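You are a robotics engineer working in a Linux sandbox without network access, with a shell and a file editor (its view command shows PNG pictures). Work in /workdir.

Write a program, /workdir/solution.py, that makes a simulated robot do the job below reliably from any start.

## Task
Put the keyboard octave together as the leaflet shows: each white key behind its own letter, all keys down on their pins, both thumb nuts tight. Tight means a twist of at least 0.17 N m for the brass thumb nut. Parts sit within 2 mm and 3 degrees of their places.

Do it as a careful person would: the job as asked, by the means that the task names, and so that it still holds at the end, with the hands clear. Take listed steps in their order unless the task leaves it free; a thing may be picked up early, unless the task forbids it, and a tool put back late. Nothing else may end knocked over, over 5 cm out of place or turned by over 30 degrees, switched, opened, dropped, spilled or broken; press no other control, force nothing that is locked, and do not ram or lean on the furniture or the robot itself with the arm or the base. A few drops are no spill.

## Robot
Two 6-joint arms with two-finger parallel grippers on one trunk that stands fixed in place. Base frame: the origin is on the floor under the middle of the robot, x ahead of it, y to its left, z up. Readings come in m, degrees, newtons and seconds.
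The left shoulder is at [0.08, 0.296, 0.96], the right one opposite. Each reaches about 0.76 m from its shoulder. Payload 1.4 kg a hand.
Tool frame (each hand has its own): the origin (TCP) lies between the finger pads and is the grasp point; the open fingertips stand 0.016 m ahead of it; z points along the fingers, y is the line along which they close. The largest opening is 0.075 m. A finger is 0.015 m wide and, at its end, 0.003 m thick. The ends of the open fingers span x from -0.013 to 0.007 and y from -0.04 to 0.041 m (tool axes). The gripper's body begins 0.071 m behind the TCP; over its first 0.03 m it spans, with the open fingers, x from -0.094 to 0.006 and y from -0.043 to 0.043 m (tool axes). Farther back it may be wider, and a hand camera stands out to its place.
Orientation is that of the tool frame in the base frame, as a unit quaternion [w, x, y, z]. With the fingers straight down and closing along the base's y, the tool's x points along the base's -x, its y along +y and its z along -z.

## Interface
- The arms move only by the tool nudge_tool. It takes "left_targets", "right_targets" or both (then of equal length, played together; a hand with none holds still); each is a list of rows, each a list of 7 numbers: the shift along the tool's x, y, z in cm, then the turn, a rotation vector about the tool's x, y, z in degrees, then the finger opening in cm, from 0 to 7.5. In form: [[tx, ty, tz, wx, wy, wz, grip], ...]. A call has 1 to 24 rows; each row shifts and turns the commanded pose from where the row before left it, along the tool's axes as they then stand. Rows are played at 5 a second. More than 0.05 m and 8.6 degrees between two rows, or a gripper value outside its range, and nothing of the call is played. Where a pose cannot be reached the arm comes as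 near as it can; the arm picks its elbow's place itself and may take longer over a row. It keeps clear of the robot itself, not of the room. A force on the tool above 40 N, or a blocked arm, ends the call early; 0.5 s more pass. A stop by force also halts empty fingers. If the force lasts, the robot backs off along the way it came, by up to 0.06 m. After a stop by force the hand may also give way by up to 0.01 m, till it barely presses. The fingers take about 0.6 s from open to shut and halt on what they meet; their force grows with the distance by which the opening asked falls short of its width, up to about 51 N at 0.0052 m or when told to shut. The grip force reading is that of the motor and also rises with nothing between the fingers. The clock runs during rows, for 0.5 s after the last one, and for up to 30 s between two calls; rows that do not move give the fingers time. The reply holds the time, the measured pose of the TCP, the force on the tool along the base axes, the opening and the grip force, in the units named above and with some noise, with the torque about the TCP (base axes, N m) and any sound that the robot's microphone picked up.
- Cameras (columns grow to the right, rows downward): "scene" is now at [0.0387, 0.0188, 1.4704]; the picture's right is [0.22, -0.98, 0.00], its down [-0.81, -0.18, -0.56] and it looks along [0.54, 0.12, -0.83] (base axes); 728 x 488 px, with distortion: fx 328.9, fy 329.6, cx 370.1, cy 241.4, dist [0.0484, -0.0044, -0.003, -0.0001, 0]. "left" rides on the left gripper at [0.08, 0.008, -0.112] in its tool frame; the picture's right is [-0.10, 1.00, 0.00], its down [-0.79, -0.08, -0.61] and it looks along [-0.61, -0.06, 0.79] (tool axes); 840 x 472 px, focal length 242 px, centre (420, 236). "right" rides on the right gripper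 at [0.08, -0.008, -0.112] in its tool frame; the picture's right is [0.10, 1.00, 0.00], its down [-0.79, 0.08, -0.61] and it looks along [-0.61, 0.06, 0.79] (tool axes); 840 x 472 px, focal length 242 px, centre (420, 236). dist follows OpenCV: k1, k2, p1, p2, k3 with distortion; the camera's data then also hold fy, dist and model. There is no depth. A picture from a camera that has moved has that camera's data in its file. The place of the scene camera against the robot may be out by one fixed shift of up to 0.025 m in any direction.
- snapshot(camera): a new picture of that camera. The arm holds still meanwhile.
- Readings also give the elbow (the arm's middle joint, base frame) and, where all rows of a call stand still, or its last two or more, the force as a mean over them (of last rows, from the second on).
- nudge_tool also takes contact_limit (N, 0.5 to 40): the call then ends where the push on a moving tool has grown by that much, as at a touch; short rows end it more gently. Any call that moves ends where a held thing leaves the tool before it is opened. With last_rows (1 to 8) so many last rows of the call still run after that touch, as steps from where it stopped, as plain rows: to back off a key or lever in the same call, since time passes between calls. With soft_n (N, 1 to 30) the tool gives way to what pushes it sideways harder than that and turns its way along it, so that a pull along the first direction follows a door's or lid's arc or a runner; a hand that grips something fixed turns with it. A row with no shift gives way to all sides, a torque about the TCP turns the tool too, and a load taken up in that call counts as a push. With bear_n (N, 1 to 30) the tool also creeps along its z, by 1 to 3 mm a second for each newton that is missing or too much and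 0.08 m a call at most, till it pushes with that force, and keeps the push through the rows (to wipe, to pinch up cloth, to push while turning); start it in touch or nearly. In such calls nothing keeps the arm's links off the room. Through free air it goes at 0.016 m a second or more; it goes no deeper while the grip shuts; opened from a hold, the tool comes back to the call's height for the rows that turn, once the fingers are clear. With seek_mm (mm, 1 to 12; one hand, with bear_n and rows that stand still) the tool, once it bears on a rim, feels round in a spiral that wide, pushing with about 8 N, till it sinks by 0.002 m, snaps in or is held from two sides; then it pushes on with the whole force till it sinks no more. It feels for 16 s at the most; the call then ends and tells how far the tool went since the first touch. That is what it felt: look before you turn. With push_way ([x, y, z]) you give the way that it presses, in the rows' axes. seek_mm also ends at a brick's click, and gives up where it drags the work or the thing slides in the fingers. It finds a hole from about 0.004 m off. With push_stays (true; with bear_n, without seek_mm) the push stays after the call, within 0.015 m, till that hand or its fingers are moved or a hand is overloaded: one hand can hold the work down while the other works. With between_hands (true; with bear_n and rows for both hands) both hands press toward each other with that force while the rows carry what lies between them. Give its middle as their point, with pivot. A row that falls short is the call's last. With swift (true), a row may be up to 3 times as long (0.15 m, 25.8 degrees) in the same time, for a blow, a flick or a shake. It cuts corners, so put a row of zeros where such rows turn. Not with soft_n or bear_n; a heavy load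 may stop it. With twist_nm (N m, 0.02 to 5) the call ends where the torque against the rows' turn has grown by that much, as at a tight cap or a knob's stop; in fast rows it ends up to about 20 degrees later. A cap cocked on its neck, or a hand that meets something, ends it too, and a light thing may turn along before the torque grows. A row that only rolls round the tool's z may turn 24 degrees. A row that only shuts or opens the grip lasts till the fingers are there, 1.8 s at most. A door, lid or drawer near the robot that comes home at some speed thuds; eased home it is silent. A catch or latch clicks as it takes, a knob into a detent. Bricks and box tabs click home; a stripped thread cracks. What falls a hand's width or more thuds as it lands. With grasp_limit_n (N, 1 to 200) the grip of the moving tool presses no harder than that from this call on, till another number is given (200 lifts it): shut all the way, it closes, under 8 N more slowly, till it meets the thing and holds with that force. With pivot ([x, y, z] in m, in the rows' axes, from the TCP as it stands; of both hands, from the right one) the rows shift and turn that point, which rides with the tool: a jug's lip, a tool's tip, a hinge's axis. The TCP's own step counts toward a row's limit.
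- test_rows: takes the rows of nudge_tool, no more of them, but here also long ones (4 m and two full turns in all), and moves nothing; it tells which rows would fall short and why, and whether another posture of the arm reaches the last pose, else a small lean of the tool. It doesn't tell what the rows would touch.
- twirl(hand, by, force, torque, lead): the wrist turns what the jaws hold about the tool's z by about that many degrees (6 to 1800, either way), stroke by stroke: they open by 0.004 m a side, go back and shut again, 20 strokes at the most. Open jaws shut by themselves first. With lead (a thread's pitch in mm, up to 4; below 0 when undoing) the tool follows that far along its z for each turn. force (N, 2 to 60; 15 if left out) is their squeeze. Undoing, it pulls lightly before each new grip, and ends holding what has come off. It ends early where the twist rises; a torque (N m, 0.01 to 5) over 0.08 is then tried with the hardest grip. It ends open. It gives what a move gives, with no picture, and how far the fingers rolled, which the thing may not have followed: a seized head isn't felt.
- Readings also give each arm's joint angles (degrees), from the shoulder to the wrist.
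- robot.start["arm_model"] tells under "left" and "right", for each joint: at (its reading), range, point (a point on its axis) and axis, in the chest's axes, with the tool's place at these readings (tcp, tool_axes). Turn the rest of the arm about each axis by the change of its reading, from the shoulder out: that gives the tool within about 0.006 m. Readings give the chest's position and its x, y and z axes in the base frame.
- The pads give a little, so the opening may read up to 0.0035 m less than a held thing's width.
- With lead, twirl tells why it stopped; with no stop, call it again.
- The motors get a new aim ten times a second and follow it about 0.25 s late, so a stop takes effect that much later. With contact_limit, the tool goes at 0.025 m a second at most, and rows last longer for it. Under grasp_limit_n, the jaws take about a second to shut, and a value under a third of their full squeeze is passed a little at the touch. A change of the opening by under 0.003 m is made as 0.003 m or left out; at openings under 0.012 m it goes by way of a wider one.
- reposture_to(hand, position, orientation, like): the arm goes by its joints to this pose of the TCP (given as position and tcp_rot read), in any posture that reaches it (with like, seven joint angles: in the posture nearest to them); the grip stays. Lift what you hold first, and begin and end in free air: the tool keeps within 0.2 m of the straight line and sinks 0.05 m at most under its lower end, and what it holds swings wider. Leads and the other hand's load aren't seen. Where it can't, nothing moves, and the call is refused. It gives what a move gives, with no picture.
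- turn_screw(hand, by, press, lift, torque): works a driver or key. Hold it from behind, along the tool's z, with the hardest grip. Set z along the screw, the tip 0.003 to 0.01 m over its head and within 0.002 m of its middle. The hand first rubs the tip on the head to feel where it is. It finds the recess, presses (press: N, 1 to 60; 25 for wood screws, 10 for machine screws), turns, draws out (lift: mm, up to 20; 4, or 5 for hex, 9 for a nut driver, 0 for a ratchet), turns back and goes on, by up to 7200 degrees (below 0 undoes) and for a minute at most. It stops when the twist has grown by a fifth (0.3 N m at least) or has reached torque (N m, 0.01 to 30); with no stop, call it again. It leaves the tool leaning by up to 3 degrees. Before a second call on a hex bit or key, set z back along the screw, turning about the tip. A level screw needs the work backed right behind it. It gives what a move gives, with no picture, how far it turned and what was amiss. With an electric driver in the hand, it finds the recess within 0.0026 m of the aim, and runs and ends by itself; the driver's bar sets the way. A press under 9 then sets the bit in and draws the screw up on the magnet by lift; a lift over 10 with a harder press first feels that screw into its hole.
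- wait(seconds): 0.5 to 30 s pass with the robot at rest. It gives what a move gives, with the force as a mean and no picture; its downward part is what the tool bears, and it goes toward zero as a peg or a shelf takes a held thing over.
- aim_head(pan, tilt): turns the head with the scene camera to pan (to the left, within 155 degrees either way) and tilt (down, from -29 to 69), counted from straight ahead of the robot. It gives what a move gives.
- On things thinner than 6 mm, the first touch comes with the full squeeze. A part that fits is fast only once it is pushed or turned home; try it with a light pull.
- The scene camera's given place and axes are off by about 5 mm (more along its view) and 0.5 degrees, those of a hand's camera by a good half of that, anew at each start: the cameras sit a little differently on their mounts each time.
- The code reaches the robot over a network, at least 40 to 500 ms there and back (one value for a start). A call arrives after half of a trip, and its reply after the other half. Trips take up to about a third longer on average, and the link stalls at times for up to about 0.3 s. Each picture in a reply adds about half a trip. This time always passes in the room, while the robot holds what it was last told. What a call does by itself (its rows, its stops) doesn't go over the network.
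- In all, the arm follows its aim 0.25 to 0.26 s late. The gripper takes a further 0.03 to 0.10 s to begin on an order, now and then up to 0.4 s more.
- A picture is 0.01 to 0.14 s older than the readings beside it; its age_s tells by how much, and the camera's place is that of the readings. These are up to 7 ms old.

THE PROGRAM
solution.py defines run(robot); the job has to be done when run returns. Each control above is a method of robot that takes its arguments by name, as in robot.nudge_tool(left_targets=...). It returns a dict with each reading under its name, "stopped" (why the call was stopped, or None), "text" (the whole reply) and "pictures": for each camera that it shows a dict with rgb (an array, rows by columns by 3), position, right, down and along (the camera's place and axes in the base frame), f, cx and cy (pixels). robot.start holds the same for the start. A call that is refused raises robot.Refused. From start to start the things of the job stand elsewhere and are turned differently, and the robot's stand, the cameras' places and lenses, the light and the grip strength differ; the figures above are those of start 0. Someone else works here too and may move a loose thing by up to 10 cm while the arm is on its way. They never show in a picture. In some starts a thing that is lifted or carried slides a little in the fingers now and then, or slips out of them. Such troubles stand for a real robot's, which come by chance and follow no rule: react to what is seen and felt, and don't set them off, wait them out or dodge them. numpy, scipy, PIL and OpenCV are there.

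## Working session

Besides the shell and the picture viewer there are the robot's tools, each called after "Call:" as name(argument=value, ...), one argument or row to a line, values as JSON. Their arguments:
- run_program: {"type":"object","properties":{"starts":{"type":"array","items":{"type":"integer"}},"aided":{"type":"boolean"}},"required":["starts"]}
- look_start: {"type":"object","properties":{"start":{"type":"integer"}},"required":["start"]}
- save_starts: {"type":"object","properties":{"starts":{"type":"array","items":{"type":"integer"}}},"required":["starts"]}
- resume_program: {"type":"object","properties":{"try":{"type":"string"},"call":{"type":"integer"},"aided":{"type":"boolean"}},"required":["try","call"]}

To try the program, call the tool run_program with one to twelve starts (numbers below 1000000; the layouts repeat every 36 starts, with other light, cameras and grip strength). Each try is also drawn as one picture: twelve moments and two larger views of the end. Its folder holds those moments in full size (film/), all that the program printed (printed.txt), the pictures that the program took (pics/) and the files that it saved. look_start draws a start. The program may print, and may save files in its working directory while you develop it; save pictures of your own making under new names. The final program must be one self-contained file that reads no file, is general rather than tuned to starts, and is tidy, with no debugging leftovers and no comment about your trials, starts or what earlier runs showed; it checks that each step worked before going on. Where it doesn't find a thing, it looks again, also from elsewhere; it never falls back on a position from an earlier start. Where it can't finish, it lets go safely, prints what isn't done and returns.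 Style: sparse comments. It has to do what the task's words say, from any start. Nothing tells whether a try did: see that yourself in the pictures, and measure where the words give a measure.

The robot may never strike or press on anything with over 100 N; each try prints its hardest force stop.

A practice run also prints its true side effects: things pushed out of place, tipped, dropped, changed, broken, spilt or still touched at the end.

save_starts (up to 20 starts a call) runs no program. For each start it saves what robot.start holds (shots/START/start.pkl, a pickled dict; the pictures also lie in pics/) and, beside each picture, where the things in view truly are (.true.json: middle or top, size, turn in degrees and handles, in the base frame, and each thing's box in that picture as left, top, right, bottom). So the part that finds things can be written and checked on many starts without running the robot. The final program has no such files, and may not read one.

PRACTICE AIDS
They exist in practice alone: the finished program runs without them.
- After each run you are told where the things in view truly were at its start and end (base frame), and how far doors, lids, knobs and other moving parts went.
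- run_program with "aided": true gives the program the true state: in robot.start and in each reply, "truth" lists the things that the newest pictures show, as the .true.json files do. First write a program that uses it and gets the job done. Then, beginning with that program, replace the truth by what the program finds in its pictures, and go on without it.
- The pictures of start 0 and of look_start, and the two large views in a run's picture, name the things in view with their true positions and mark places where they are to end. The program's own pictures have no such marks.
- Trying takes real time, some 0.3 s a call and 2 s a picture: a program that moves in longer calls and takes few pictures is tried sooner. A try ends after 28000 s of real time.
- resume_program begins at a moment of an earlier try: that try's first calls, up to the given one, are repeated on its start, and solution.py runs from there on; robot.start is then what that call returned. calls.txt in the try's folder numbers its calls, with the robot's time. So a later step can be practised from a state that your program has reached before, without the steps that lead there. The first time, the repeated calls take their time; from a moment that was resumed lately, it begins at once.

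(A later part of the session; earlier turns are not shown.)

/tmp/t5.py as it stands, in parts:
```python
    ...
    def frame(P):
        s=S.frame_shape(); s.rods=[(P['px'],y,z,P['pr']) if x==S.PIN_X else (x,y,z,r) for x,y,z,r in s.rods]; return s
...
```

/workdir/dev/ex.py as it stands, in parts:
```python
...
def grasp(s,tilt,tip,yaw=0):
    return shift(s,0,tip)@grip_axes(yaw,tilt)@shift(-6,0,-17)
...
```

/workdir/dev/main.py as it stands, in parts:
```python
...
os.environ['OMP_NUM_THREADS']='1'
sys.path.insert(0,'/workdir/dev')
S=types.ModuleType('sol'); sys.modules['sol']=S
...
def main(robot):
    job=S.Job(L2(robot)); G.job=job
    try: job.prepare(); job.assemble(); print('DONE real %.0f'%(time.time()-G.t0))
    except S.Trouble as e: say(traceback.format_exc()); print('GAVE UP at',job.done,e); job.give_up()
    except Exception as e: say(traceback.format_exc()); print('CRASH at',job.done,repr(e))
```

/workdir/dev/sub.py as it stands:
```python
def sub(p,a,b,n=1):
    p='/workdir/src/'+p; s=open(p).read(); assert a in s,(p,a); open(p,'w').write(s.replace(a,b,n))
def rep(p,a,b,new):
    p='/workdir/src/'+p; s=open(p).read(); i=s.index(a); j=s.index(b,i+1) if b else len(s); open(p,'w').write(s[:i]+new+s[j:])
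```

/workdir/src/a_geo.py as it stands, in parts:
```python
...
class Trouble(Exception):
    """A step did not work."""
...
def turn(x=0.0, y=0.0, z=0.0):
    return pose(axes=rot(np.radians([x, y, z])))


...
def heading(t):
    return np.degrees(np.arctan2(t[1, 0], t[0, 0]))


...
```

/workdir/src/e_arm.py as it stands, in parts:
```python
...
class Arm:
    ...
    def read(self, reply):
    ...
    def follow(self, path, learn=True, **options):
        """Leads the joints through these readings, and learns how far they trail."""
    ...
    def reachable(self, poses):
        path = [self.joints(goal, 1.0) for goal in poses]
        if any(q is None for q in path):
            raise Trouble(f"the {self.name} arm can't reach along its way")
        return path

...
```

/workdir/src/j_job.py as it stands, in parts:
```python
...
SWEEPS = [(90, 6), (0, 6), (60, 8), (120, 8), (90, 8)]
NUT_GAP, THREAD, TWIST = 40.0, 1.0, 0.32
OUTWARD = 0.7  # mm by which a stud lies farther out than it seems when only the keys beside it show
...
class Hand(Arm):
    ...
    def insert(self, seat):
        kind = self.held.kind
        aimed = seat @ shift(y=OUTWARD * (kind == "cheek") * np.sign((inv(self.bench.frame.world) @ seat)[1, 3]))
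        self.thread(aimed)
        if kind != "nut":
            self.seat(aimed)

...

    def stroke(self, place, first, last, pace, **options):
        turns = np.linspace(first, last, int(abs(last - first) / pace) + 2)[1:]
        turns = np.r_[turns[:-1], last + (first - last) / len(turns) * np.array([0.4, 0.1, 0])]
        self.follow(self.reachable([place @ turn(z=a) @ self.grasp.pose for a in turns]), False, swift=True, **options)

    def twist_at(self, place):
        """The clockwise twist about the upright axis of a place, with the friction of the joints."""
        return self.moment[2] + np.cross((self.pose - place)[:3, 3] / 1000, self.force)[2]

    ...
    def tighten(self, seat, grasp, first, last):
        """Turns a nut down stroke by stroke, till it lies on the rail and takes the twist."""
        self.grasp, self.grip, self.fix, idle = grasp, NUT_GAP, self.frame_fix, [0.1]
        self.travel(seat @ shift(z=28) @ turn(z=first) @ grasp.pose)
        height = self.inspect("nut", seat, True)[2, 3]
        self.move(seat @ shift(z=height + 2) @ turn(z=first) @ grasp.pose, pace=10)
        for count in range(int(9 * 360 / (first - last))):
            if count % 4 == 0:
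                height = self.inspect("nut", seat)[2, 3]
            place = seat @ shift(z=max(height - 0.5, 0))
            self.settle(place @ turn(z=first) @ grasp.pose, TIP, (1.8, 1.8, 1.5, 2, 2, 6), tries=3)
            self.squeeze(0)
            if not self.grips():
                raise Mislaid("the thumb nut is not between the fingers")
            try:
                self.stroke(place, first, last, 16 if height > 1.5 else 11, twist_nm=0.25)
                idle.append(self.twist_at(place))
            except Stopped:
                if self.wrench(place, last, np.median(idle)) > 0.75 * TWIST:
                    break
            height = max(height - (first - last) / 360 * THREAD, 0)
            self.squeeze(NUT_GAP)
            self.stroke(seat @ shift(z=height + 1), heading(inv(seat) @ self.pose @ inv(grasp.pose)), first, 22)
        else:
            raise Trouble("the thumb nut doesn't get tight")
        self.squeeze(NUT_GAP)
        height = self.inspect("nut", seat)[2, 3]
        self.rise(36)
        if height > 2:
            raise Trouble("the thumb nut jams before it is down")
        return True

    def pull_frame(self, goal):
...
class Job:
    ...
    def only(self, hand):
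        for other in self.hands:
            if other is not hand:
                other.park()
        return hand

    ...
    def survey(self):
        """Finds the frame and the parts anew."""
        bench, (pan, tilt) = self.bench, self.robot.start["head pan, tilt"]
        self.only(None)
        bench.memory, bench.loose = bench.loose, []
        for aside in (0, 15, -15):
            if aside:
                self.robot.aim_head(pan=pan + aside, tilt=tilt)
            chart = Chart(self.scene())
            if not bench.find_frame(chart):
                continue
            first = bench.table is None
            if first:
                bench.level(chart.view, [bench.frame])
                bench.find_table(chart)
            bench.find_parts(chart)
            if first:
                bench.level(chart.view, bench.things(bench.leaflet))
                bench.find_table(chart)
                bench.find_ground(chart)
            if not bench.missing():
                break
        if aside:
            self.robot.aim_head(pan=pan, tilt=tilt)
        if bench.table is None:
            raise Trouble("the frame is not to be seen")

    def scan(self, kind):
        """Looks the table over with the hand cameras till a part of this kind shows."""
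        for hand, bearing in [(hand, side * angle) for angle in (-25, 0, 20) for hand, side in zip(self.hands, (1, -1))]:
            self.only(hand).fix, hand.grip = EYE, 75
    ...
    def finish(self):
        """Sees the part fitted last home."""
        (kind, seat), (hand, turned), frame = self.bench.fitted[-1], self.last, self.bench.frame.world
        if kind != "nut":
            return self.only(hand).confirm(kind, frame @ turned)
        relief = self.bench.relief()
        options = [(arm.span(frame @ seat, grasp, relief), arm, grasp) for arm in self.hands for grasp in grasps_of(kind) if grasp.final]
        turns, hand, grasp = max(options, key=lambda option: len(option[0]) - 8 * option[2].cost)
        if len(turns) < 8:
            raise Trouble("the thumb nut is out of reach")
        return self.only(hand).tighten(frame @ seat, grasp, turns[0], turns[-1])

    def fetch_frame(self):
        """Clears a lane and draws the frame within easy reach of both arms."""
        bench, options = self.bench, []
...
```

```bash
cd /workdir; cut -c1-150 runs/027_start0/trace.txt | grep -v 'sight='
```

```text
 746 1177  survey= frame [460.11 131.9   -1.43] 0.89 nut(581,-171,0)0.34 nut(647,-208,0)0.17 missing []
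 746 1177  carry nut(581,-171,0)0.34 right cost 5.0 tilt 20 at [-4.  0.  4.] -> [404. -40.  40.]
 748 1184    locate= 1.00/59 fix [-0.67  0.95  2.01] yaw 19.9
 750 1186    locate= 0.99/60 fix [-0.51  0.94  1.79] yaw 19.9
 755 1193   pick= open 22.4 score 1.00 in hand [-0.03  0.08  0.61 -0.01  0.12  0.  ]
 755 1193   set_down right
 763 1205  carry= False real 41
 763 1205  carry nut(402,-41,40)0.00 left cost 0.5 tilt 20 at [-4.  0.  4.] -> None
 768 1221    locate= 1.00/58 fix [-2.14  4.14 -1.96] yaw -39.9
 770 1222    locate= 0.97/59 fix [-1.37  4.67 -2.17] yaw -39.9
 777 1231   pick= open 22.4 score 1.00 in hand [-0.61  0.05 -0.57 -0.08  0.05 -0.  ]
 777 1231   thread nut
 783 1243    dip= True [-1.16 -0.19 11.5   0.25  0.5   0.  ]
 783 1243    work_down 8.9
 785 1245    work_down= True
 788 1250  carry= True real 103
 788 1250  checkpoint 788 1
 788 1250  tighten left tilt 12 105..-110
 790 1255   inspect= [-0.03  0.05  5.23  0.08  0.83 -0.  ] 1.00
 792 1258   inspect= [-0.    0.13  5.22 -0.09 -0.29 -0.  ] 0.95
 795 1265   stroke= [ 0.26  0.73 -0.21 -0.   -0.15  0.65] tq 0.10 open 22.4
 797 1270   stroke= [ 0.79  0.07 -0.3  -0.04 -0.15 -0.48] tq -0.08 open 39.5
 799 1277   stroke= [ 2.08  1.05  0.74  0.27 -0.41  0.67] tq 0.04 open 22.4
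 801 1281   stroke= [ 0.49  0.92 -0.16  0.08 -0.37 -0.33] tq -0.07 open 40.3
 803 1288   stroke= [ 1.3   0.82  1.04  0.1  -0.36  0.78] tq 0.09 open 22.0
 805 1293   stroke= [-0.04  0.16 -0.17 -0.06 -0.32 -0.47] tq -0.09 open 40.3
 807 1299   stroke= [ 0.82  0.72  0.92  0.22 -0.39  0.77] tq 0.08 open 22.4
 809 1304   stroke= [ 0.05 -0.23 -0.18  0.08 -0.28 -0.36] tq -0.07 open 40.3
 810 1304   inspect= [-0.07  0.17  2.96 -0.06  0.06 -0.  ] 1.00
 812 1311   stroke= [ 0.74  1.35  0.89  0.43 -0.11  0.43] tq 0.01 open 22.4
 814 1316   stroke= [ 0.5   0.88 -0.5  -0.08 -0.32 -0.43] tq -0.09 open 40.3
 816 1323   stroke= [ 1.    0.75  0.41  0.34 -0.22  0.44] tq 0.00 open 22.4
 818 1328   stroke= [ 0.72  0.67 -1.02  0.02 -0.26 -0.47] tq -0.05 open 40.3
 820 1335   stroke= [ 1.36  1.02 -0.19  0.2  -0.36  0.5 ] tq 0.09 open 22.4
 822 1340   stroke= [-0.39  0.91 -1.38  0.   -0.37 -0.5 ] tq -0.07 open 39.5
 824 1349   stroke= [ 0.47  0.77 -0.28  0.12 -0.27  0.3 ] tq 0.05 open 22.8
 826 1354   stroke= [ 1.17  0.67 -0.72  0.   -0.3  -0.49] tq -0.03 open 39.5
 827 1354   inspect= [ 0.01  0.11  0.37  0.01 -1.02  0.  ] 0.97
 829 1364   stroke= [ 1.1   0.4  -0.06  0.   -0.16  0.21] tq 0.02 open 22.8
 831 1368   stroke= [ 0.94  0.81 -0.12  0.1  -0.28 -0.49] tq -0.05 open 39.9
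 833 1378   stroke= [ 1.21  0.27 -0.14  0.05 -0.06  0.25] tq 0.05 open 22.8
 835 1383   stroke= [ 0.46  0.78 -0.57 -0.   -0.33 -0.43] tq -0.08 open 39.5
 837 1386    STOPPED stopped in row 5 (left hand): the torque grew by the amount asked; the commanded pose is now the measured one
 838 1387   stroke RAISED Stopped('the left arm stopped (stopped in row 5 (left hand): the torque grew by the amount asked; the commanded pose is now 
 841 1391   wrench= 0.41 idle 0.05 at 62
 843 1392   inspect= [ 0.01  0.02 -1.31 -0.06  1.    0.  ] 0.97
 844 1395  tighten= real 631
 844 1395  checkpoint 844 1
 844 1395  carry nut(647,-208,0)0.17 right cost 1.1 tilt 28 at [-2.  0.  4.] -> None
 848 1407    locate= 0.97/58 fix [-0.6   0.02  1.66] yaw 0.3
 850 1408    locate= 1.00/56 fix [-0.93 -0.04  1.84] yaw 0.3
 855 1415   pick= open 22.8 score 0.95 in hand [-0.74  0.13  0.67 -0.1   0.05 -0.  ]
 855 1415   thread nut
 873 1440    dip= True [-1.51  0.01  9.9   0.13  0.49  0.16]
 873 1440    work_down 8.9
 875 1442    work_down= True
 878 1447  carry= True real 706
 878 1447  checkpoint 878 0
 880 1455  tighten left tilt 36 45..-105
 883 1462   inspect= [-0.03 -0.01  6.28  0.03  0.29 -0.  ] 0.93
 885 1465   inspect= [-0.02  0.06  6.89  0.03  0.33 -0.  ] 0.96
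 890 1474   stroke= [ 0.19  1.71 -3.19  0.06  0.47  0.88] tq 0.19 open 22.8
 892 1478   stroke= [ 2.26 -4.76  8.12 -1.21 -0.5  -0.28] tq -0.10 open 39.9
 897 1487   stroke= [ 3.22  0.44 -1.62 -0.62 -0.25  0.51] tq 0.00 open 22.0
 899 1491   stroke= [ 1.97 -4.    2.6  -0.74 -0.56 -0.22] tq -0.06 open 40.3
 904 1500   stroke= [ 5.87  1.65 -3.49  0.08 -0.42  0.35] tq 0.06 open 22.4
 906 1504   stroke= [ 1.96 -2.74  2.46 -0.59 -0.65 -0.24] tq -0.09 open 40.3
 909 1510   stroke= [ 7.86  2.5  -0.63  0.31 -0.89  0.58] tq 0.06 open 22.8
 911 1514   stroke= [ 1.05 -2.91  2.42 -0.67 -0.21 -0.24] tq -0.09 open 39.5
 912 1514   inspect= [-0.02  0.01  4.44  0.07  0.34  0.  ] 0.94
 917 1525   stroke= [0.74 1.75 0.01 0.   0.05 0.83] tq 0.04 open 22.0
 919 1529   stroke= [ 1.46 -2.1   0.9  -0.37 -0.72 -0.46] tq -0.06 open 40.3
 924 1538   stroke= [-3.42  2.85 -6.63  0.28  1.2   0.96] tq 0.22 open 22.4
 926 1542   stroke= [-1.33 -2.8   2.28 -0.76  0.05 -0.35] tq -0.10 open 40.3
 929 1548   stroke= [ 2.07  3.44  0.87  0.69 -0.39  0.81] tq 0.06 open 22.8
 931 1552   stroke= [-0.42 -3.22  1.75 -0.59 -0.13 -0.5 ] tq -0.05 open 39.5
 935 1560   stroke= [ 2.24  2.37  0.2   0.37 -0.22  0.93] tq 0.11 open 22.4
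 937 1564   stroke= [-0.08 -4.17  4.05 -0.89 -0.06 -0.27] tq 0.03 open 40.3
 938 1564   inspect= [-0.02 -0.    3.11  0.09  0.36 -0.  ] 0.97
 943 1574   stroke= [ 1.97  6.51 -2.86  1.03 -0.16  1.03] tq 0.02 open 22.8
 945 1578   stroke= [ 1.96 -2.43  4.96 -0.69 -0.89 -0.39] tq -0.06 open 39.5
 950 1586   stroke= [ 2.95  1.92 -3.91  0.04 -0.21  0.76] tq 0.10 open 22.4
 952 1590   stroke= [ 1.36 -2.3   4.42 -0.69 -0.75 -0.37] tq -0.13 open 40.3
 957 1600   stroke= [10.35  1.79 -4.17  0.52 -1.19  0.26] tq 0.06 open 22.4
 959 1604   stroke= [-0.78 -3.47  3.22 -0.82 -0.3  -0.25] tq -0.01 open 40.3
 964 1613   stroke= [16.39 -1.5  -0.39  0.08 -2.31 -0.47] tq -0.04 open 22.8
 966 1618   stroke= [-0.33 -0.82  5.27 -0.81 -0.01 -0.26] tq -0.13 open 39.5
 967 1618   inspect= [ 0.01  0.01  1.29 -0.04  0.23  0.  ] 0.99
 972 1629   stroke= [ 0.74 -1.67 -5.64 -0.1   0.31  0.25] tq 0.15 open 22.8
 974 1633   stroke= [ 0.2   0.17 -2.    0.04 -0.62 -0.44] tq 0.01 open 39.9
 976 1640   stroke= [ 5.75 -3.32 -2.97 -0.38 -0.5   0.18] tq 0.07 open 22.4
 978 1644   stroke= [ 1.67 -2.07  4.88 -0.77 -0.72 -0.2 ] tq 0.00 open 40.3
 983 1653   stroke= [ 8.45 -3.07 -4.02 -0.35 -0.97  0.05] tq 0.09 open 22.0
 985 1657   stroke= [ 1.98 -4.43  3.8  -1.45 -0.7  -0.18] tq 0.00 open 40.3
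 989 1666    STOPPED stopped in row 15 (left hand): the torque grew by the amount asked; the commanded pose is now the measured one
 990 1666   stroke RAISED Stopped('the left arm stopped (stopped in row 15 (left hand): the torque grew by the amount asked; the commanded pose is now
 992 1669   wrench= 0.00 idle 0.06 at -104
 994 1673   stroke= [ 3.08 -5.74  5.91 -1.54 -0.58 -0.15] tq -0.03 open 40.3
 995 1673   inspect= [ 0.04  0.01 -0.07  0.    0.26 -0.  ] 0.93
1000 1681    STOPPED stopped in row 3 (left hand): the torque grew by the amount asked; the commanded pose is now the measured one
1001 1682   stroke RAISED Stopped('the left arm stopped (stopped in row 3 (left hand): the torque grew by the amount asked; the commanded pose is now 
1004 1686   wrench= 0.35 idle 0.06 at 28
1006 1687   inspect= [ 0.03 -0.    0.15  0.08  0.12  0.  ] 0.97
1007 1690  tighten= real 1551
1007 1690  checkpoint 1007 0
```

```bash
cd /workdir; cat > /tmp/e2.py <<'E'
import sys; sys.path.insert(0,'/workdir/dev')
from sub import *
A='e_arm.py'; J='j_job.py'; M='h_map.py'
rep(J,'    def stroke(','    def twist_at(','''    def stroke(self, place, first, last, haste, **options):
        """Turns the hand about the upright axis of a place, as fast as the joints keep to it."""
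        turns = np.linspace(first, last, int(abs(last - first) / 4) + 2)
        path = np.array(self.reachable([place @ turn(z=a) @ self.grasp.pose for a in turns]))
        rows = np.r_[0, np.cumsum(np.abs(np.diff(path, axis=0) / STROKE_PACE).max(1)) / haste]
        count = int(rows[-1]) + 2
        marks = np.r_[0.4, np.arange(1.0, count), count - np.array([0.45, 0.12, 0])] / count * rows[-1]
        self.follow(np.array([np.interp(marks, rows, q) for q in path.T]).T, False, swift=True, **options)

''')
sub(J,'NUT_GAP, THREAD','STROKE_PACE = np.array([2.0, 2.5, 4.0, 7.0, 9.0, 16.0])\nNUT_GAP, THREAD')
sub(J,'16 if height > 1.5 else 11','1.0 if height > 1.2 else 0.75')
sub(J,'''first, 22)''','''first, 1.4)''')
sub(J,'''            if count % 4 == 0:
''','''            if count % 4 == 0 or astray:
''')
sub(J,'''            height = max(height - (first''','''            reached = inv(place) @ self.pose @ inv(grasp.pose)
            astray = np.linalg.norm(reached[:2, 3]) > 2.5
            height = max(height - (first''')
sub(J,'heading(inv(seat) @ self.pose @ inv(grasp.pose)), first','heading(reached), first')
sub(J,'''self.frame_fix, [0.1]
''','''self.frame_fix, [0.1]
''')
sub(J,'''        for count in range(int(9''','''        astray = False
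        for count in range(int(9''')
sub(J,'''        return self.only(hand).tighten(frame @ seat, grasp, turns[0], turns[-1])
''','''        self.only(hand).tighten(frame @ seat, grasp, turns[0], turns[-1])
        self.survey()
        return True
''')
sub(J,'''            raise Trouble("the thumb nut jams before it is down")
        return True
''','''            raise Trouble("the thumb nut jams before it is down")
''')
sub(J,'''        bench.memory, bench.loose = bench.loose, []
''','''        bench.memory, bench.loose, before = bench.loose, [], bench.frame and bench.frame.world
''')
sub(J,'''            raise Trouble("the frame is not to be seen")
''','''            raise Trouble("the frame is not to be seen")
        if before is not None and np.linalg.norm((bench.frame.world - before)[:3, 3]) > 4:
            for hand in self.hands:
                hand.frame_fix = EYE
''')
E
python /tmp/e2.py; cat > solution.py <<'E'
exec(open('/workdir/dev/main.py').read())
def run(robot): main(robot)
E
python -c "
exec(open('dev/main.py').read())"
```

```text
(no output)
```

Call:
run_program(
  starts=[1,2,3,4],
)

```text
start 1: the program ran to its end; ended at 449 s after 179 calls; force stops 0; side effects: none; picture: runs/028_start1/film.png
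truly, at the start (base frame, m): red dot key middle [0.473, 0.286, 0.748], turned -91.0 degrees; orange dot key middle [0.702, 0.379, 0.748], turned -112.0 degrees; yellow dot key middle [0.458, 0.41, 0.748], turned -93.0 degrees; green dot key middle [0.473, 0.238, 0.748], turned -86.0 degrees; teal dot key middle [0.657, 0.281, 0.748], turned -86.0 degrees; blue dot key middle [0.651, 0.226, 0.748], turned -86.0 degrees; purple dot key middle [0.454, 0.339, 0.748], turned -87.0 degrees; black key middle [0.441, -0.103, 0.754], turned -91.0 degrees; black key middle [0.447, -0.146, 0.754], turned -89.0 degrees; black key middle [0.455, -0.189, 0.754], turned -87.0 degrees; black key middle [0.448, -0.237, 0.754], turned -92.0 degrees; black key middle [0.445, -0.287, 0.754], turned -73.0 degrees; cheek block middle [0.738, -0.267, 0.751], turned 138.0 degrees; cheek block middle [0.634, -0.121, 0.751], turned -112.0 degrees; stop rail middle [0.432, 0.055, 0.746], turned -77.0 degrees; brass thumb nut middle [0.558, -0.248, 0.747], turned -119.0 degrees
truly, at the end (base frame, m): red dot key middle [0.472, 0.139, 0.773], turned -92.0 degrees; orange dot key middle [0.702, 0.379, 0.748], turned -112.0 degrees; yellow dot key middle [0.458, 0.41, 0.748], turned -93.0 degrees; green dot key middle [0.473, 0.238, 0.748], turned -86.0 degrees; teal dot key middle [0.657, 0.281, 0.748], turned -86.0 degrees; blue dot key middle [0.651, 0.226, 0.748], turned -86.0 degrees; purple dot key middle [0.454, 0.339, 0.748], turned -87.0 degrees; black key middle [0.441, -0.103, 0.754], turned -91.0 degrees; black key middle [0.447, -0.146, 0.754], turned -89.0 degrees; black key middle [0.455, -0.189, 0.754], turned -87.0 degrees; black key middle [0.448, -0.237, 0.754],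 turned -92.0 degrees; black key middle [0.445, -0.287, 0.754], turned -73.0 degrees; cheek block middle [0.738, -0.267, 0.751], turned 138.0 degrees; cheek block middle [0.634, -0.121, 0.751], turned -112.0 degrees; stop rail middle [0.622, -0.259, 0.746], turned -150.0 degrees; brass thumb nut middle [0.558, -0.248, 0.747], turned -119.0 degrees
Looking again: the key D has another key's dot.
Looking again: the key D has another key's dot.
Looking again: the key D has another key's dot.
Looking again: the key D has another key's dot.
Looking again: the key D has another key's dot.
Looking again: the key D has another key's dot.
GAVE UP at 1 the key D has another key's dot

start 2: the program ran to its end; ended at 528 s after 196 calls; force stops 0; side effects: none; picture: runs/028_start2/film.png
truly, at the start (base frame, m): red dot key middle [0.355, 0.188, 0.748], turned -92.0 degrees; orange dot key middle [0.581, 0.27, 0.748], turned -94.0 degrees; yellow dot key middle [0.398, 0.297, 0.748], turned -84.0 degrees; green dot key middle [0.369, 0.136, 0.748], turned -94.0 degrees; teal dot key middle [0.535, 0.194, 0.748], turned -90.0 degrees; blue dot key middle [0.551, 0.133, 0.748], turned 75.0 degrees; purple dot key middle [0.382, 0.243, 0.748], turned -84.0 degrees; black key middle [0.336, -0.158, 0.754], turned -103.0 degrees; black key middle [0.362, -0.217, 0.754], turned -98.0 degrees; black key middle [0.389, -0.281, 0.754], turned -86.0 degrees; black key middle [0.406, -0.328, 0.754], turned 102.0 degrees; black key middle [0.375, -0.39, 0.754], turned -75.0 degrees; cheek block middle [0.504, -0.209, 0.751], turned -65.0 degrees; cheek block middle [0.658, -0.387, 0.751], turned -1.0 degrees; stop rail middle [0.337, -0.013, 0.746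], turned 101.0 degrees; brass thumb nut middle [0.498, -0.298, 0.747], turned -97.0 degrees
truly, at the end (base frame, m): red dot key middle [0.479, 0.038, 0.773], turned -89.0 degrees; orange dot key middle [0.581, 0.27, 0.748], turned -94.0 degrees; yellow dot key middle [0.398, 0.297, 0.748], turned -84.0 degrees; green dot key middle [0.369, 0.136, 0.748], turned -94.0 degrees; teal dot key middle [0.535, 0.194, 0.748], turned -90.0 degrees; blue dot key middle [0.551, 0.133, 0.748], turned 75.0 degrees; purple dot key middle [0.382, 0.243, 0.748], turned -84.0 degrees; black key middle [0.336, -0.158, 0.754], turned -103.0 degrees; black key middle [0.362, -0.217, 0.754], turned -98.0 degrees; black key middle [0.389, -0.281, 0.754], turned -86.0 degrees; black key middle [0.406, -0.328, 0.754], turned 102.0 degrees; black key middle [0.375, -0.39, 0.754], turned -75.0 degrees; cheek block middle [0.504, -0.209, 0.751], turned -65.0 degrees; cheek block middle [0.658, -0.387, 0.751], turned -1.0 degrees; stop rail middle [0.337, -0.013, 0.746], turned 101.0 degrees; brass thumb nut middle [0.498, -0.298, 0.747], turned -97.0 degrees
Looking again: the key D has another key's dot.
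Looking again: the key D has another key's dot.
Looking again: the key D has another key's dot.
Looking again: the key D has another key's dot.
Looking again: the key D has another key's dot.
Looking again: the key D has another key's dot.
GAVE UP at 1 the key D has another key's dot

start 3: the program ran to its end; ended at 1988 s after 1085 calls; force stops 0; side effects: none; picture: runs/028_start3/film.png
truly, at the start (base frame, m): red dot key middle [0.453, 0.29, 0.748], turned -99.0 degrees; orange dot key middle [0.687, 0.375, 0.748], turned -100.0 degrees; yellow dot key middle [0.508, 0.428, 0.748], turned -65.0 degrees; green dot key middle [0.48, 0.24, 0.748], turned -90.0 degrees; teal dot key middle [0.752, 0.293, 0.748], turned -82.0 degrees; blue dot key middle [0.674, 0.222, 0.748], turned -95.0 degrees; purple dot key middle [0.473, 0.347, 0.748], turned -92.0 degrees; black key middle [0.46, -0.075, 0.754], turned -83.0 degrees; black key middle [0.432, -0.122, 0.754], turned -103.0 degrees; black key middle [0.442, -0.178, 0.754], turned -89.0 degrees; black key middle [0.485, -0.225, 0.754], turned -103.0 degrees; black key middle [0.499, -0.304, 0.754], turned 107.0 degrees; cheek block middle [0.658, -0.095, 0.751], turned -92.0 degrees; cheek block middle [0.656, -0.193, 0.751], turned -90.0 degrees; stop rail middle [0.405, 0.091, 0.746], turned -94.0 degrees; brass thumb nut middle [0.579, -0.265, 0.747], turned -179.0 degrees
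truly, at the end (base frame, m): 
Looking again: the key D has another key's dot.
Looking again: the key D has another key's dot.
Looking again: the key D has another key's dot.
Looking again: the black key stays up.
Looking again: the black key stays up.
Looking again: the right arm can't reach its goal.
Looking again: the thumb nut is not where it was.
Looking again: the thumb nut is not on its seat.
Looking again: the thumb nut is not on its seat.
Looking again: the thumb nut is not on its seat.
Looking again: the thumb nut is not on its seat.
Looking again: the thumb nut is not on its seat.
Looking again: the thumb nut is not on its seat.
GAVE UP at 15 the thumb nut is not between the fingers

start 4: the program ran to its end; ended at 742 s after 353 calls; force stops 0; side effects: none; picture: runs/028_start4/film.png
truly, at the start (base frame, m): red dot key middle [0.33, 0.343, 0.748], turned -90.0 degrees; orange dot key middle [0.581, 0.426, 0.748], turned -106.0 degrees; yellow dot key middle [0.359, 0.442, 0.748], turned -94.0 degrees; green dot key middle [0.329, 0.29, 0.748], turned -100.0 degrees; teal dot key middle [0.52, 0.336, 0.748], turned 86.0 degrees; blue dot key middle [0.5, 0.286, 0.748], turned -94.0 degrees; purple dot key middle [0.33, 0.396, 0.748], turned -90.0 degrees; black key middle [0.384, -0.054, 0.754], turned -93.0 degrees; black key middle [0.331, -0.099, 0.754], turned -92.0 degrees; black key middle [0.323, -0.136, 0.754], turned -93.0 degrees; black key middle [0.287, -0.178, 0.754], turned -93.0 degrees; black key middle [0.395, -0.252, 0.754], turned -103.0 degrees; cheek block middle [0.586, 0.11, 0.751], turned 175.0 degrees; cheek block middle [0.593, -0.194, 0.751], turned 16.0 degrees; stop rail middle [0.307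, 0.086, 0.746], turned -76.0 degrees; brass thumb nut middle [0.527, -0.112, 0.747], turned -120.0 degrees
truly, at the end (base frame, m): red dot key middle [0.46, 0.19, 0.773], turned -90.0 degrees; orange dot key middle [0.46, 0.167, 0.773], turned -90.0 degrees; yellow dot key middle [0.46, 0.143, 0.773], turned -90.0 degrees; green dot key middle [0.46, 0.12, 0.773], turned -90.0 degrees; teal dot key middle [0.46, 0.097, 0.773], turned -90.0 degrees; blue dot key middle [0.46, 0.073, 0.773], turned -90.0 degrees; purple dot key middle [0.46, 0.05, 0.773], turned -90.0 degrees; black key middle [0.384, -0.054, 0.754], turned -93.0 degrees; black key middle [0.331, -0.099, 0.754], turned -92.0 degrees; black key middle [0.323, -0.136, 0.754], turned -93.0 degrees; black key middle [0.287, -0.178, 0.754], turned -93.0 degrees; black key middle [0.395, -0.252, 0.754], turned -103.0 degrees; cheek block middle [0.586, 0.11, 0.751], turned 175.0 degrees; cheek block middle [0.593, -0.194, 0.751], turned 16.0 degrees; stop rail middle [0.307, 0.086, 0.746], turned -76.0 degrees; brass thumb nut middle [0.527, -0.112, 0.747], turned -120.0 degrees
Looking again: the left arm stopped (stopped in row 5 (left hand): the held thing left the tool; the commanded pose is now the measured one).
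Looking again: the left arm stopped (out of reach).
Looking again: the left arm stopped (out of reach).
Looking again: the left arm stopped (out of reach).
Looking again: the left arm stopped (out of reach).
Looking again: the left arm stopped (out of reach).
Looking again: the left arm stopped (out of reach).
GAVE UP at 7 the left arm stopped (out of reach)
```

```bash
cd /workdir; for d in runs/02[89]_* runs/03?_*; do echo == $d; cat $d/printed.txt | head -20; stat -c %y $d/solution.py $d/trace.txt; done
```

```text
== runs/028_start1
Looking again: the key D has another key's dot.
Looking again: the key D has another key's dot.
Looking again: the key D has another key's dot.
Looking again: the key D has another key's dot.
Looking again: the key D has another key's dot.
Looking again: the key D has another key's dot.
GAVE UP at 1 the key D has another key's dot
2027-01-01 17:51:02.003370126 +0000
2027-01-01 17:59:04.383359001 +0000
== runs/028_start2
Looking again: the key D has another key's dot.
Looking again: the key D has another key's dot.
Looking again: the key D has another key's dot.
Looking again: the key D has another key's dot.
Looking again: the key D has another key's dot.
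Looking again: the key D has another key's dot.
GAVE UP at 1 the key D has another key's dot
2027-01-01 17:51:00.562921686 +0000
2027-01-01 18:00:02.024793700 +0000
== runs/028_start3
Looking again: the key D has another key's dot.
Looking again: the key D has another key's dot.
Looking again: the key D has another key's dot.
Looking again: the black key stays up.
Looking again: the black key stays up.
Looking again: the right arm can't reach its goal.
Looking again: the thumb nut is not where it was.
Looking again: the thumb nut is not on its seat.
Looking again: the thumb nut is not on its seat.
Looking again: the thumb nut is not on its seat.
Looking again: the thumb nut is not on its seat.
Looking again: the thumb nut is not on its seat.
Looking again: the thumb nut is not on its seat.
GAVE UP at 15 the thumb nut is not between the fingers
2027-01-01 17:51:01.197959420 +0000
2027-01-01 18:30:30.311957496 +0000
== runs/028_start4
Looking again: the left arm stopped (stopped in row 5 (left hand): the held thing left the tool; the commanded pose is now the measured one).
Looking again: the left arm stopped (out of reach).
Looking again: the left arm stopped (out of reach).
Looking again: the left arm stopped (out of reach).
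Looking again: the left arm stopped (out of reach).
Looking again: the left arm stopped (out of reach).
Looking again: the left arm stopped (out of reach).
GAVE UP at 7 the left arm stopped (out of reach)
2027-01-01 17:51:01.793589056 +0000
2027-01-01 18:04:15.822097629 +0000
== runs/03?_*cat: 'runs/03?_*/printed.txt': No such file or directory
stat: cannot statx 'runs/03?_*/solution.py': No such file or directory
stat: cannot statx 'runs/03?_*/trace.txt': No such file or directory
```

```bash
cd /workdir; echo; grep -v 'sight=' runs/028_start1/trace.txt | cut -c1-330 | sed -n '1,12p;22,34p'; echo; grep -v 'sight=' runs/028_start4/trace.txt | cut -c1-200 | grep -A28 -B12 -m1 STOPPED; cat dev/sh.py
```

```text
   3    9  survey= frame [608.21  81.62  -0.14] 0.94 F(481,250,4)0.00 G(665,292,4)0.00 B(462,351,2)0.00 C(481,299,0)0.00 A(659,238,4)0.00 E(466,423,-3)0.00 D(710,391,-21)0.00 black(448,-91,0)0.46 black(454,-134,1)0.41 black(451,-275,17)0.39 black(455,-225,-2)0.36 black(462,-177,2)0.36 rail(439,67,103)0.48 cheek(743,-255,47)0.54 
  17   58  calibrate= left off [ 0.32 -0.36  0.81 -1.07  1.13  2.04] base [ 4.5  13.88  1.43 -0.05  0.01 -0.19]
  18   58  checkpoint 18 17
  33   98  calibrate= right off [-0.49  0.36  0.85  0.99 -1.03 -0.75] base [12.18  9.9   3.85 -0.06  0.01 -0.04]
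  34   98  checkpoint 34 17
  34   98  carry rail(439,67,103)0.48 right cost 10.9 tilt 20 at [-55.   0.   4.] -> [ 628. -248.   30.]
  37  107    locate= 0.99/226 fix [ 2.65  0.47 -0.8 ] yaw 103.5
  39  110    locate= 1.00/223 fix [ 2.93  0.75 -1.  ] yaw 103.5
  43  116   pick= open 16.9 score 0.97 in hand [-0.03  0.08  0.1  -0.09 -0.72 -0.01]
  43  116   set_down right
  52  133  carry= False real 158
  54  141  pull_frame left
 105  229    dip= True [-0.65  0.46 20.76  0.07  0.81 -0.1 ]
 106  230    lower= True [-0.5   0.13 15.07 -0.11  0.02 -0.06]
 107  230   seat 
 111  236    lower= True [ 0.63  0.21  0.28 -0.32 -0.23  0.02]
 115  242  carry= True real 276
 115  242  checkpoint 115 16
 117  243  inspect= [ 0.11  0.03  0.22  0.17 -0.04  0.02] 0.99
 117  243  checkpoint 117 16
 117  243  carry D(710,391,-21)0.00 left cost 6.7 tilt 28 at [-113.    0.    4.] -> [563. 325.  15.]
 119  249    locate= 0.97/141 fix [ 1.74 -0.18  1.75] yaw -21.7
 121  251    locate RAISED Mislaid("the key D has another key's dot")
 121  251   pick RAISED Mislaid("the key D has another key's dot")
 121  251  carry RAISED Mislaid("the key D has another key's dot")

 174  338   thread G
 194  369    dip= True [-0.4   0.6  21.36  0.09  0.62  0.13]
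 195  371    lower= True [-0.97 -0.7  17.75 -0.07  0.1  -0.03]
 196  371   seat 
 197  374    lower= True [-0.34  1.15  1.49 -0.23 -0.08  0.21]
 201  379  carry= True real 447
 201  379  checkpoint 201 12
 203  381  inspect= [ 0.01  0.02  0.17 -0.1  -0.04  0.18] 1.00
 203  381  checkpoint 203 12
 203  381  carry A(478,300,-4)0.00 left cost 0.5 tilt 20 at [-25.   0.   4.] -> None
 205  386    locate= 1.00/96 fix [ 0.48 -0.18 -1.15] yaw -4.4
 207  388    locate= 1.00/101 fix [ 0.61 -0.06 -1.01] yaw -4.5
 210  395    STOPPED stopped in row 5 (left hand): the held thing left the tool; the commanded pose is now the measured one
 211  396   pick RAISED Stopped('the left arm stopped (stopped in row 5 (left hand): the held thing left the tool; the commanded pose is now the measured one)')
 211  396  carry RAISED Stopped('the left arm stopped (stopped in row 5 (left hand): the held thing left the tool; the commanded pose is now the measured one)')
 216  407  survey= frame [427.7  133.22  -0.11] 0.88 B(307,410,0)0.00 A(477,299,-1)0.00 black(361,-42,-2)0.54 black(308,-86,-2)0.43 black(372,-239,-12)0.40 black(300,-125,-1)0.38 black(264,-166,-2)0.3
 216  407  carry A(477,299,-1)0.00 left cost 0.5 tilt 20 at [-25.   0.   4.] -> None
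 218  422    locate= 1.00/124 fix [ 0.55 -1.21 -1.5 ] yaw -4.2
 220  424    locate= 1.00/101 fix [ 0.79 -0.43 -1.3 ] yaw -4.3
 230  439   pick= open 11.2 score 0.98 in hand [ 0.68 -0.02  1.41  0.01 -0.53  0.03]
 230  439   thread A
 236  452    dip= True [-0.31  1.13 20.36  0.39  0.6  -0.04]
 237  454    lower= True [-0.14  0.58 16.55  0.11  0.15 -0.08]
 238  454   seat 
 242  460    lower= True [-0.86  0.42  0.33  0.11  0.2   0.13]
 246  466  carry= True real 544
 246  466  checkpoint 246 11
 248  468  inspect= [ 0.04 -0.07  0.43  0.03 -0.19  0.08] 1.00
 248  468  checkpoint 248 11
 248  468  carry B(307,410,0)0.00 left cost 0.5 tilt 20 at [-25.   0.   4.] -> None
 250  472    locate= 0.98/94 fix [1.36 1.88 0.08] yaw -0.2
 252  475    locate= 0.99/104 fix [ 1.8   1.97 -0.14] yaw -0.1
 256  481   pick= open 11.8 score 0.99 in hand [ 1.12  0.    1.27  0.   -0.26  0.19]
 256  481   thread B
 288  527    dip= True [-0.33  0.62 21.22 -0.23 -0.61 -0.03]
 289  528    lower= True [-0.25  0.08 18.72  0.02 -0.24 -0.08]
 290  528   seat 
 291  532    lower= True [-0.24 -0.29  0.22 -0.19 -0.25 -0.02]
 295  537  carry= True real 634
 295  537  checkpoint 295 10
 297  539  inspect= [ 0.03  0.06  0.1  -0.01  0.02  0.02] 0.99
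import sys,glob,cv2,numpy as np
exec(open('/workdir/dev/dv.py').read())
d=glob.glob('/workdir/runs/%03d_*'%int(sys.argv[1]))[0]; sc=float(sys.argv[2]); ims=[]
for a in sys.argv[3:]:
    for f in sorted(glob.glob(d+'/'+a)):
        if f.endswith('json'): continue
        im=cv2.imread(f)
        if '/pics/' in f and 'scene' not in f: im=im[::-1,::-1].copy()
        im=cv2.resize(im,None,fx=sc,fy=sc,interpolation=cv2.INTER_AREA if sc<1 else cv2.INTER_CUBIC); cv2.putText(im,os.path.basename(f)[:-4],(4,14),0,.5,(255,0,255),1); ims.append(im)
sheet(ims)
```

```bash
cd /workdir; grep -v 'sight=\|locate=\|dip=\|lower=\|checkpoint\|stroke=' runs/028_start3/trace.txt | cut -c1-150 | awk '$1>400' | head -150
```

```text
 419  763   seat 
 426  773  carry= True real 909
 428  775  inspect= [-0.11 -0.13  0.51  0.13  0.2   0.2 ] 0.90
 428  775  carry black(429,-163,1)0.42 right cost 1.9 tilt 42 at [-22.   0.  18.] -> None
 443  803   pick= open 9.7 score 0.84 in hand [-0.05  0.01 -0.41 -0.04  0.23  0.07]
 443  803   thread black
 471  842   seat 
 477  854  carry= True real 1006
 479  855  inspect= [-0.02 -0.13  0.47 -0.06  0.   -0.06] 0.76
 479  855  carry black(446,-60,8)0.42 left cost 0.8 tilt 28 at [-22.   0.  18.] -> None
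 492  886   pick= open 10.9 score 0.90 in hand [-0.15 -0.09  1.1  -0.03 -0.2   0.05]
 492  886   thread black
 515  914   seat 
 520  923  carry= True real 1095
 522  924  inspect= [-0.5   0.04  3.1   0.85  6.16 -0.33] 0.73
 522  924  press left
 531  941  inspect= [-0.3   0.13  2.62  0.8   9.02 -0.21] 0.68
 531  941  press left
 540  956  inspect= [-0.36 -0.04  1.14  0.24  6.35  0.3 ] 0.76
 540  956  press left
 548  972  inspect= [-0.29 -0.02  2.26  0.67  8.49 -0.21] 0.69
 548  972  press left
 559  996  survey= frame [455.74  91.3   -2.43] 0.90 black(472,-210,-12)0.38 black(487,-288,-163)0.36 rail(663,333,0)0.38 cheek(645,-79,-1)0.32 cheek(
 562 1008  inspect= [-0.19  0.02  0.79 -0.1   1.52 -0.16] 0.85
 562 1008  press left
 571 1025  inspect= [-0.33 -0.01  2.69  0.2   6.16 -0.07] 0.75
 571 1025  press left
 579 1040  inspect= [-0.17 -0.03  1.17  0.31  1.69  0.17] 0.72
 579 1040  press left
 589 1057  inspect= [-0.28 -0.01  2.71  0.42  5.98 -0.05] 0.75
 589 1057  press left
 602 1084  survey= frame [455.76  91.28  -2.45] 0.90 black(472,-210,-12)0.37 black(487,-288,-163)0.37 rail(663,333,0)0.38 cheek(645,-79,-1)0.33 cheek(
 605 1096  inspect= [-0.29  0.    1.56  0.33  2.05 -0.12] 0.76
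 605 1096  press left
 614 1113  inspect= [-0.34 -0.01  2.53  0.4   6.12 -0.11] 0.78
 614 1113  press left
 623 1129  inspect= [-0.27 -0.01  2.48  0.22  5.55  0.02] 0.73
 623 1129  press left
 631 1144  inspect= [-0.15 -0.05  0.91  0.24  1.37  0.04] 0.81
 631 1144  carry black(472,-210,-12)0.37 right cost 0.7 tilt 28 at [-22.   0.  18.] -> None
 641 1167   pick= open 9.7 score 0.90 in hand [-1.99 -0.05 -0.18  0.02  1.26  0.01]
 641 1167   thread black
 658 1192   seat 
 669 1209  carry= True real 1406
 671 1210  inspect= [-0.09 -0.19 -0.18 -0.14  0.3  -0.13] 0.86
 671 1210  carry black(487,-288,-163)0.37 right cost 5.6 tilt 20 at [-18.   0.  18.] -> [ 372. -113.  -90.]
 679 1226   pick= open 9.7 score 0.91 in hand [ 0.29 -0.03 -1.57 -0.08 -0.59 -0.04]
 679 1226   set_down right
 686 1240  carry= False real 1433
 686 1240  carry black(371,-88,-90)0.00 left cost 0.7 tilt 28 at [-22.   0.  18.] -> None
 698 1267   pick= open 9.7 score 0.95 in hand [ 0.25 -0.17 -0.42 -0.1  -0.22  0.22]
 698 1267   thread black
 718 1298   seat 
 724 1309  carry= True real 1530
 726 1311  inspect= [ 0.   -0.05  0.85 -0.08  0.98  0.04] 0.81
 726 1311  press left
 736 1328  inspect= [-0.06 -0.3   0.57  0.17  0.65  0.27] 0.88
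 736 1328  carry cheek(644,-177,0)0.24 right cost 5.9 tilt 28 at [-75.   0.   9.] -> [496. -56.   0.]
 753 1362   pick= open 26.1 score 0.92 in hand [ 1.01 -0.31  2.51  0.09 -1.01  0.02]
 753 1362   set_down right
 761 1378  carry= False real 1594
 761 1378  carry cheek(436,-55,0)0.00 left cost 0.7 tilt 28 at [-33.   0.  13.] -> None
 773 1406   pick= open 25.7 score 0.93 in hand [-0.57  0.01  0.01 -0.01 -0.    0.03]
 773 1406   thread cheek
 801 1446    work_down 42.3
 803 1448    work_down= True
 803 1448   seat 
 803 1448    work_down 29.3
 805 1451    work_down= True
 808 1455    work_down 12.5
 810 1458    work_down= True
 815 1466  carry= True real 1705
 817 1467  inspect= [-0.17  0.11  1.38  0.06  0.53  0.14] 0.98
 817 1467  press left
 826 1483  inspect= [-0.06 -0.14 -1.1  -0.04 -0.07  0.05] 0.95
 826 1483  carry cheek(645,-79,-1)0.33 right cost 2.4 tilt 42 at [-27.   0.  13.] -> None
 828 1492   pick RAISED Trouble("the right arm can't reach its goal")
 828 1492  carry RAISED Trouble("the right arm can't reach its goal")
 829 1492  survey= frame [455.77  91.15  -2.42] 0.91 rail(663,333,0)0.37 cheek(645,-79,-1)0.31 nut(567,-249,0)0.32 nut(694,-234,0)0.12 missing []
 829 1492  carry cheek(645,-79,-1)0.31 right cost 3.1 tilt 42 at [-43.   0.  13.] -> None
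 838 1512   pick= open 25.7 score 0.88 in hand [ 0.52 -0.16  0.12  0.06  0.35 -0.38]
 838 1512   thread cheek
 860 1542    work_down 42.3
 862 1544    work_down= True
 862 1544   seat 
 862 1544    work_down 29.3
 864 1547    work_down= True
 871 1556    work_down 12.5
 873 1559    work_down= True
 878 1567  carry= True real 1828
 880 1569  inspect= [-0.35  0.03  1.3   0.03  0.01 -0.21] 1.00
 880 1569  carry rail(663,333,0)0.37 left cost 0.9 tilt 28 at [-55.   0.   4.] -> None
 895 1598   pick= open 16.8 score 0.93 in hand [ 0.26  0.57 -0.71 -0.06 -0.54  0.51]
 895 1598   thread rail
 941 1660    work_down 26.0
 943 1662    work_down= True
 943 1662   seat 
 945 1664    work_down 19.9
 949 1674    work_down= True
 949 1674    work_down 6.4
 959 1699    work_down= False
 959 1699    work_down 6.4
 965 1713    work_down= True
 970 1721  carry= True real 2139
 972 1722  inspect= [-0.33  0.06  0.78 -0.21  0.02 -0.01] 0.99
 972 1722  carry nut(567,-249,0)0.32 right cost 5.0 tilt 20 at [-4.  0.  4.] -> [388. -56.  40.]
 984 1750   pick= open 22.6 score 1.00 in hand [ 0.66  0.04 -0.41 -0.03  0.25  0.  ]
 984 1750   set_down right
 991 1762  carry= False real 2176
 991 1762  carry nut(386,-56,39)0.00 left cost 0.5 tilt 20 at [-4.  0.  4.] -> None
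 996 1779    locate RAISED Mislaid('the thumb nut is not where it was')
 996 1779   pick RAISED Mislaid('the thumb nut is not where it was')
 996 1779  carry RAISED Mislaid('the thumb nut is not where it was')
1001 1792  survey= frame [455.84  91.28  -2.53] 0.83 nut(382,-66,0)0.26 nut(694,-234,0)0.12 missing []
1001 1792  carry nut(382,-66,0)0.26 left cost 0.5 tilt 20 at [-4.  0.  4.] -> None
1015 1817   pick= open 22.2 score 1.00 in hand [ 0.42 -0.07 -0.16  0.03 -0.77 -0.  ]
1015 1817   thread nut
1024 1835    work_down 8.9
1026 1836    work_down= True
1029 1843  carry= True real 2261
1029 1843  tighten left tilt 12 100..-110
1031 1848   inspect RAISED Mislaid('the thumb nut is not on its seat')
1031 1848  tighten RAISED Mislaid('the thumb nut is not on its seat')
1036 1860  survey= frame [455.85  91.27  -2.5 ] 0.83 nut(694,-234,0)0.12 missing []
1036 1860  tighten left tilt 12 100..-110
1038 1867   inspect RAISED Mislaid('the thumb nut is not on its seat')
1038 1867  tighten RAISED Mislaid('the thumb nut is not on its seat')
1043 1879  survey= frame [455.83  91.28  -2.51] 0.83 nut(694,-234,0)0.11 missing []
1043 1879  tighten left tilt 12 100..-110
1045 1886   inspect RAISED Mislaid('the thumb nut is not on its seat')
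1045 1886  tighten RAISED Mislaid('the thumb nut is not on its seat')
1050 1899  survey= frame [455.84  91.25  -2.52] 0.82 nut(694,-234,0)0.12 missing []
1050 1899  tighten left tilt 12 100..-110
1052 1906   inspect RAISED Mislaid('the thumb nut is not on its seat')
1052 1906  tighten RAISED Mislaid('the thumb nut is not on its seat')
1057 1918  survey= frame [455.83  91.28  -2.51] 0.83 nut(694,-234,0)0.12 missing []
1057 1918  tighten left tilt 12 100..-110
1059 1925   inspect RAISED Mislaid('the thumb nut is not on its seat')
1059 1925  tighten RAISED Mislaid('the thumb nut is not on its seat')
1064 1937  survey= frame [455.83  91.27  -2.52] 0.84 nut(694,-234,0)0.12 missing []
1064 1937  tighten left tilt 12 100..-110
1066 1944   inspect RAISED Mislaid('the thumb nut is not on its seat')
1066 1944  tighten RAISED Mislaid('the thumb nut is not on its seat')
1071 1956  survey= frame [455.83  91.25  -2.51] 0.83 nut(694,-234,0)0.12 missing []
1071 1956  tighten left tilt 12 100..-110
1073 1963   inspect= [ -0.07  -0.06 -14.75   0.01  -0.59   0.  ] 0.51
1075 1967   inspect= [  0.05  -0.12 -14.63   0.05   7.93  -0.  ] 0.57
1079 1974  tighten RAISED Mislaid('the thumb nut is not between the fingers')
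1079 1974  Traceback (most recent call last):
  File "<string>", line 125, in main
```

```bash
cd /workdir; sed -i "s#d=glob.glob('/workdir/runs/%03d_\*'%int(sys.argv\[1\]))\[0\]#a=sys.argv[1].split('.'); d=glob.glob('/workdir/runs/%03d_start%s'%(int(a[0]),a[1] if a[1:] else '*'))[0]#" dev/sh.py; awk '$1>=1015 && $1<=1031' runs/028_start3/trace.txt | cut -c1-150; grep -v 'sight=' runs/028_start4/trace.txt | awk '$1>=297 && $1<320' | cut -c1-200; python dev/sh.py 28.3 0.5 'd1026*' 'd1031_inspectX*' 'd0522_insp*' 'd0540_insp*'
```

```text
1015 1817   pick= open 22.2 score 1.00 in hand [ 0.42 -0.07 -0.16  0.03 -0.77 -0.  ]
1015 1817   thread nut
1017 1822    sight= [-6.95 -2.15 22.25 -0.42  0.54 -0.38] fr 0.85 held 0.97 [ 0.47 -0.09 -1.14]
1023 1831    sight= [ 0.98 -0.11 17.56 -0.1  -0.68 -0.11] fr 0.84 held 0.95 [ 0.39 -0.04 -1.39]
1024 1835    dip= True [-1.42 -0.96 10.72 -0.13  0.15 -0.14]
1024 1835    work_down 8.9
1026 1836     sight= [ 2.34  0.09 11.2  -0.04 -1.07  0.05] fr 0.81 held 0.98 [ 0.58 -0.11 -1.6 ]
1026 1836    work_down= True
1029 1843  carry= True real 2261
1029 1843  checkpoint 1029 1
1029 1843  tighten left tilt 12 100..-110
1031 1848    sight=  fr 0.85
1031 1848   inspect RAISED Mislaid('the thumb nut is not on its seat')
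1031 1848  tighten RAISED Mislaid('the thumb nut is not on its seat')
 297  539  inspect= [ 0.03  0.06  0.1  -0.01  0.02  0.02] 0.99
 297  539  checkpoint 297 10
 297  539  carry black(264,-166,-2)0.37 left cost 0.8 tilt 28 at [-22.   0.  18.] -> None
 298  543    TEXT left hand out of reach, approached as far as the arm can: row 10 (row 10: the arm would meet the robot's body; short by 0.009 m and 0.0 degrees)
 299  544   pick RAISED Stopped('the left arm stopped (out of reach)')
 299  544  carry RAISED Stopped('the left arm stopped (out of reach)')
 304  558  survey= frame [427.67 133.28  -0.08] 0.90 black(361,-42,-2)0.52 black(308,-86,-2)0.43 black(300,-124,-2)0.43 black(264,-166,-2)0.39 black(372,-239,-12)0.36 rail(284,98,103)0.35 cheek(570,-1
 304  558  carry black(264,-166,-2)0.39 left cost 0.8 tilt 28 at [-22.   0.  18.] -> None
 306  572    TEXT left hand out of reach, approached as far as the arm can: row 15 (row 15: the arm would meet the robot's body; short by 0.003 m and 0.0 degrees)
 307  573   pick RAISED Stopped('the left arm stopped (out of reach)')
 307  573  carry RAISED Stopped('the left arm stopped (out of reach)')
 312  588  survey= frame [427.68 133.28  -0.08] 0.90 black(361,-42,-2)0.52 black(308,-86,-2)0.42 black(300,-124,-2)0.40 black(264,-166,-2)0.37 black(372,-239,-12)0.33 rail(284,98,103)0.35 cheek(570,-1
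 312  588  carry black(264,-166,-2)0.37 left cost 0.8 tilt 28 at [-22.   0.  18.] -> None
 314  603    TEXT left hand out of reach, approached as far as the arm can: row 16 (row 16: the arm would meet the robot's body; short by 0.006 m and 0.0 degrees)
 315  604   pick RAISED Stopped('the left arm stopped (out of reach)')
 315  604  carry RAISED Stopped('the left arm stopped (out of reach)')
```

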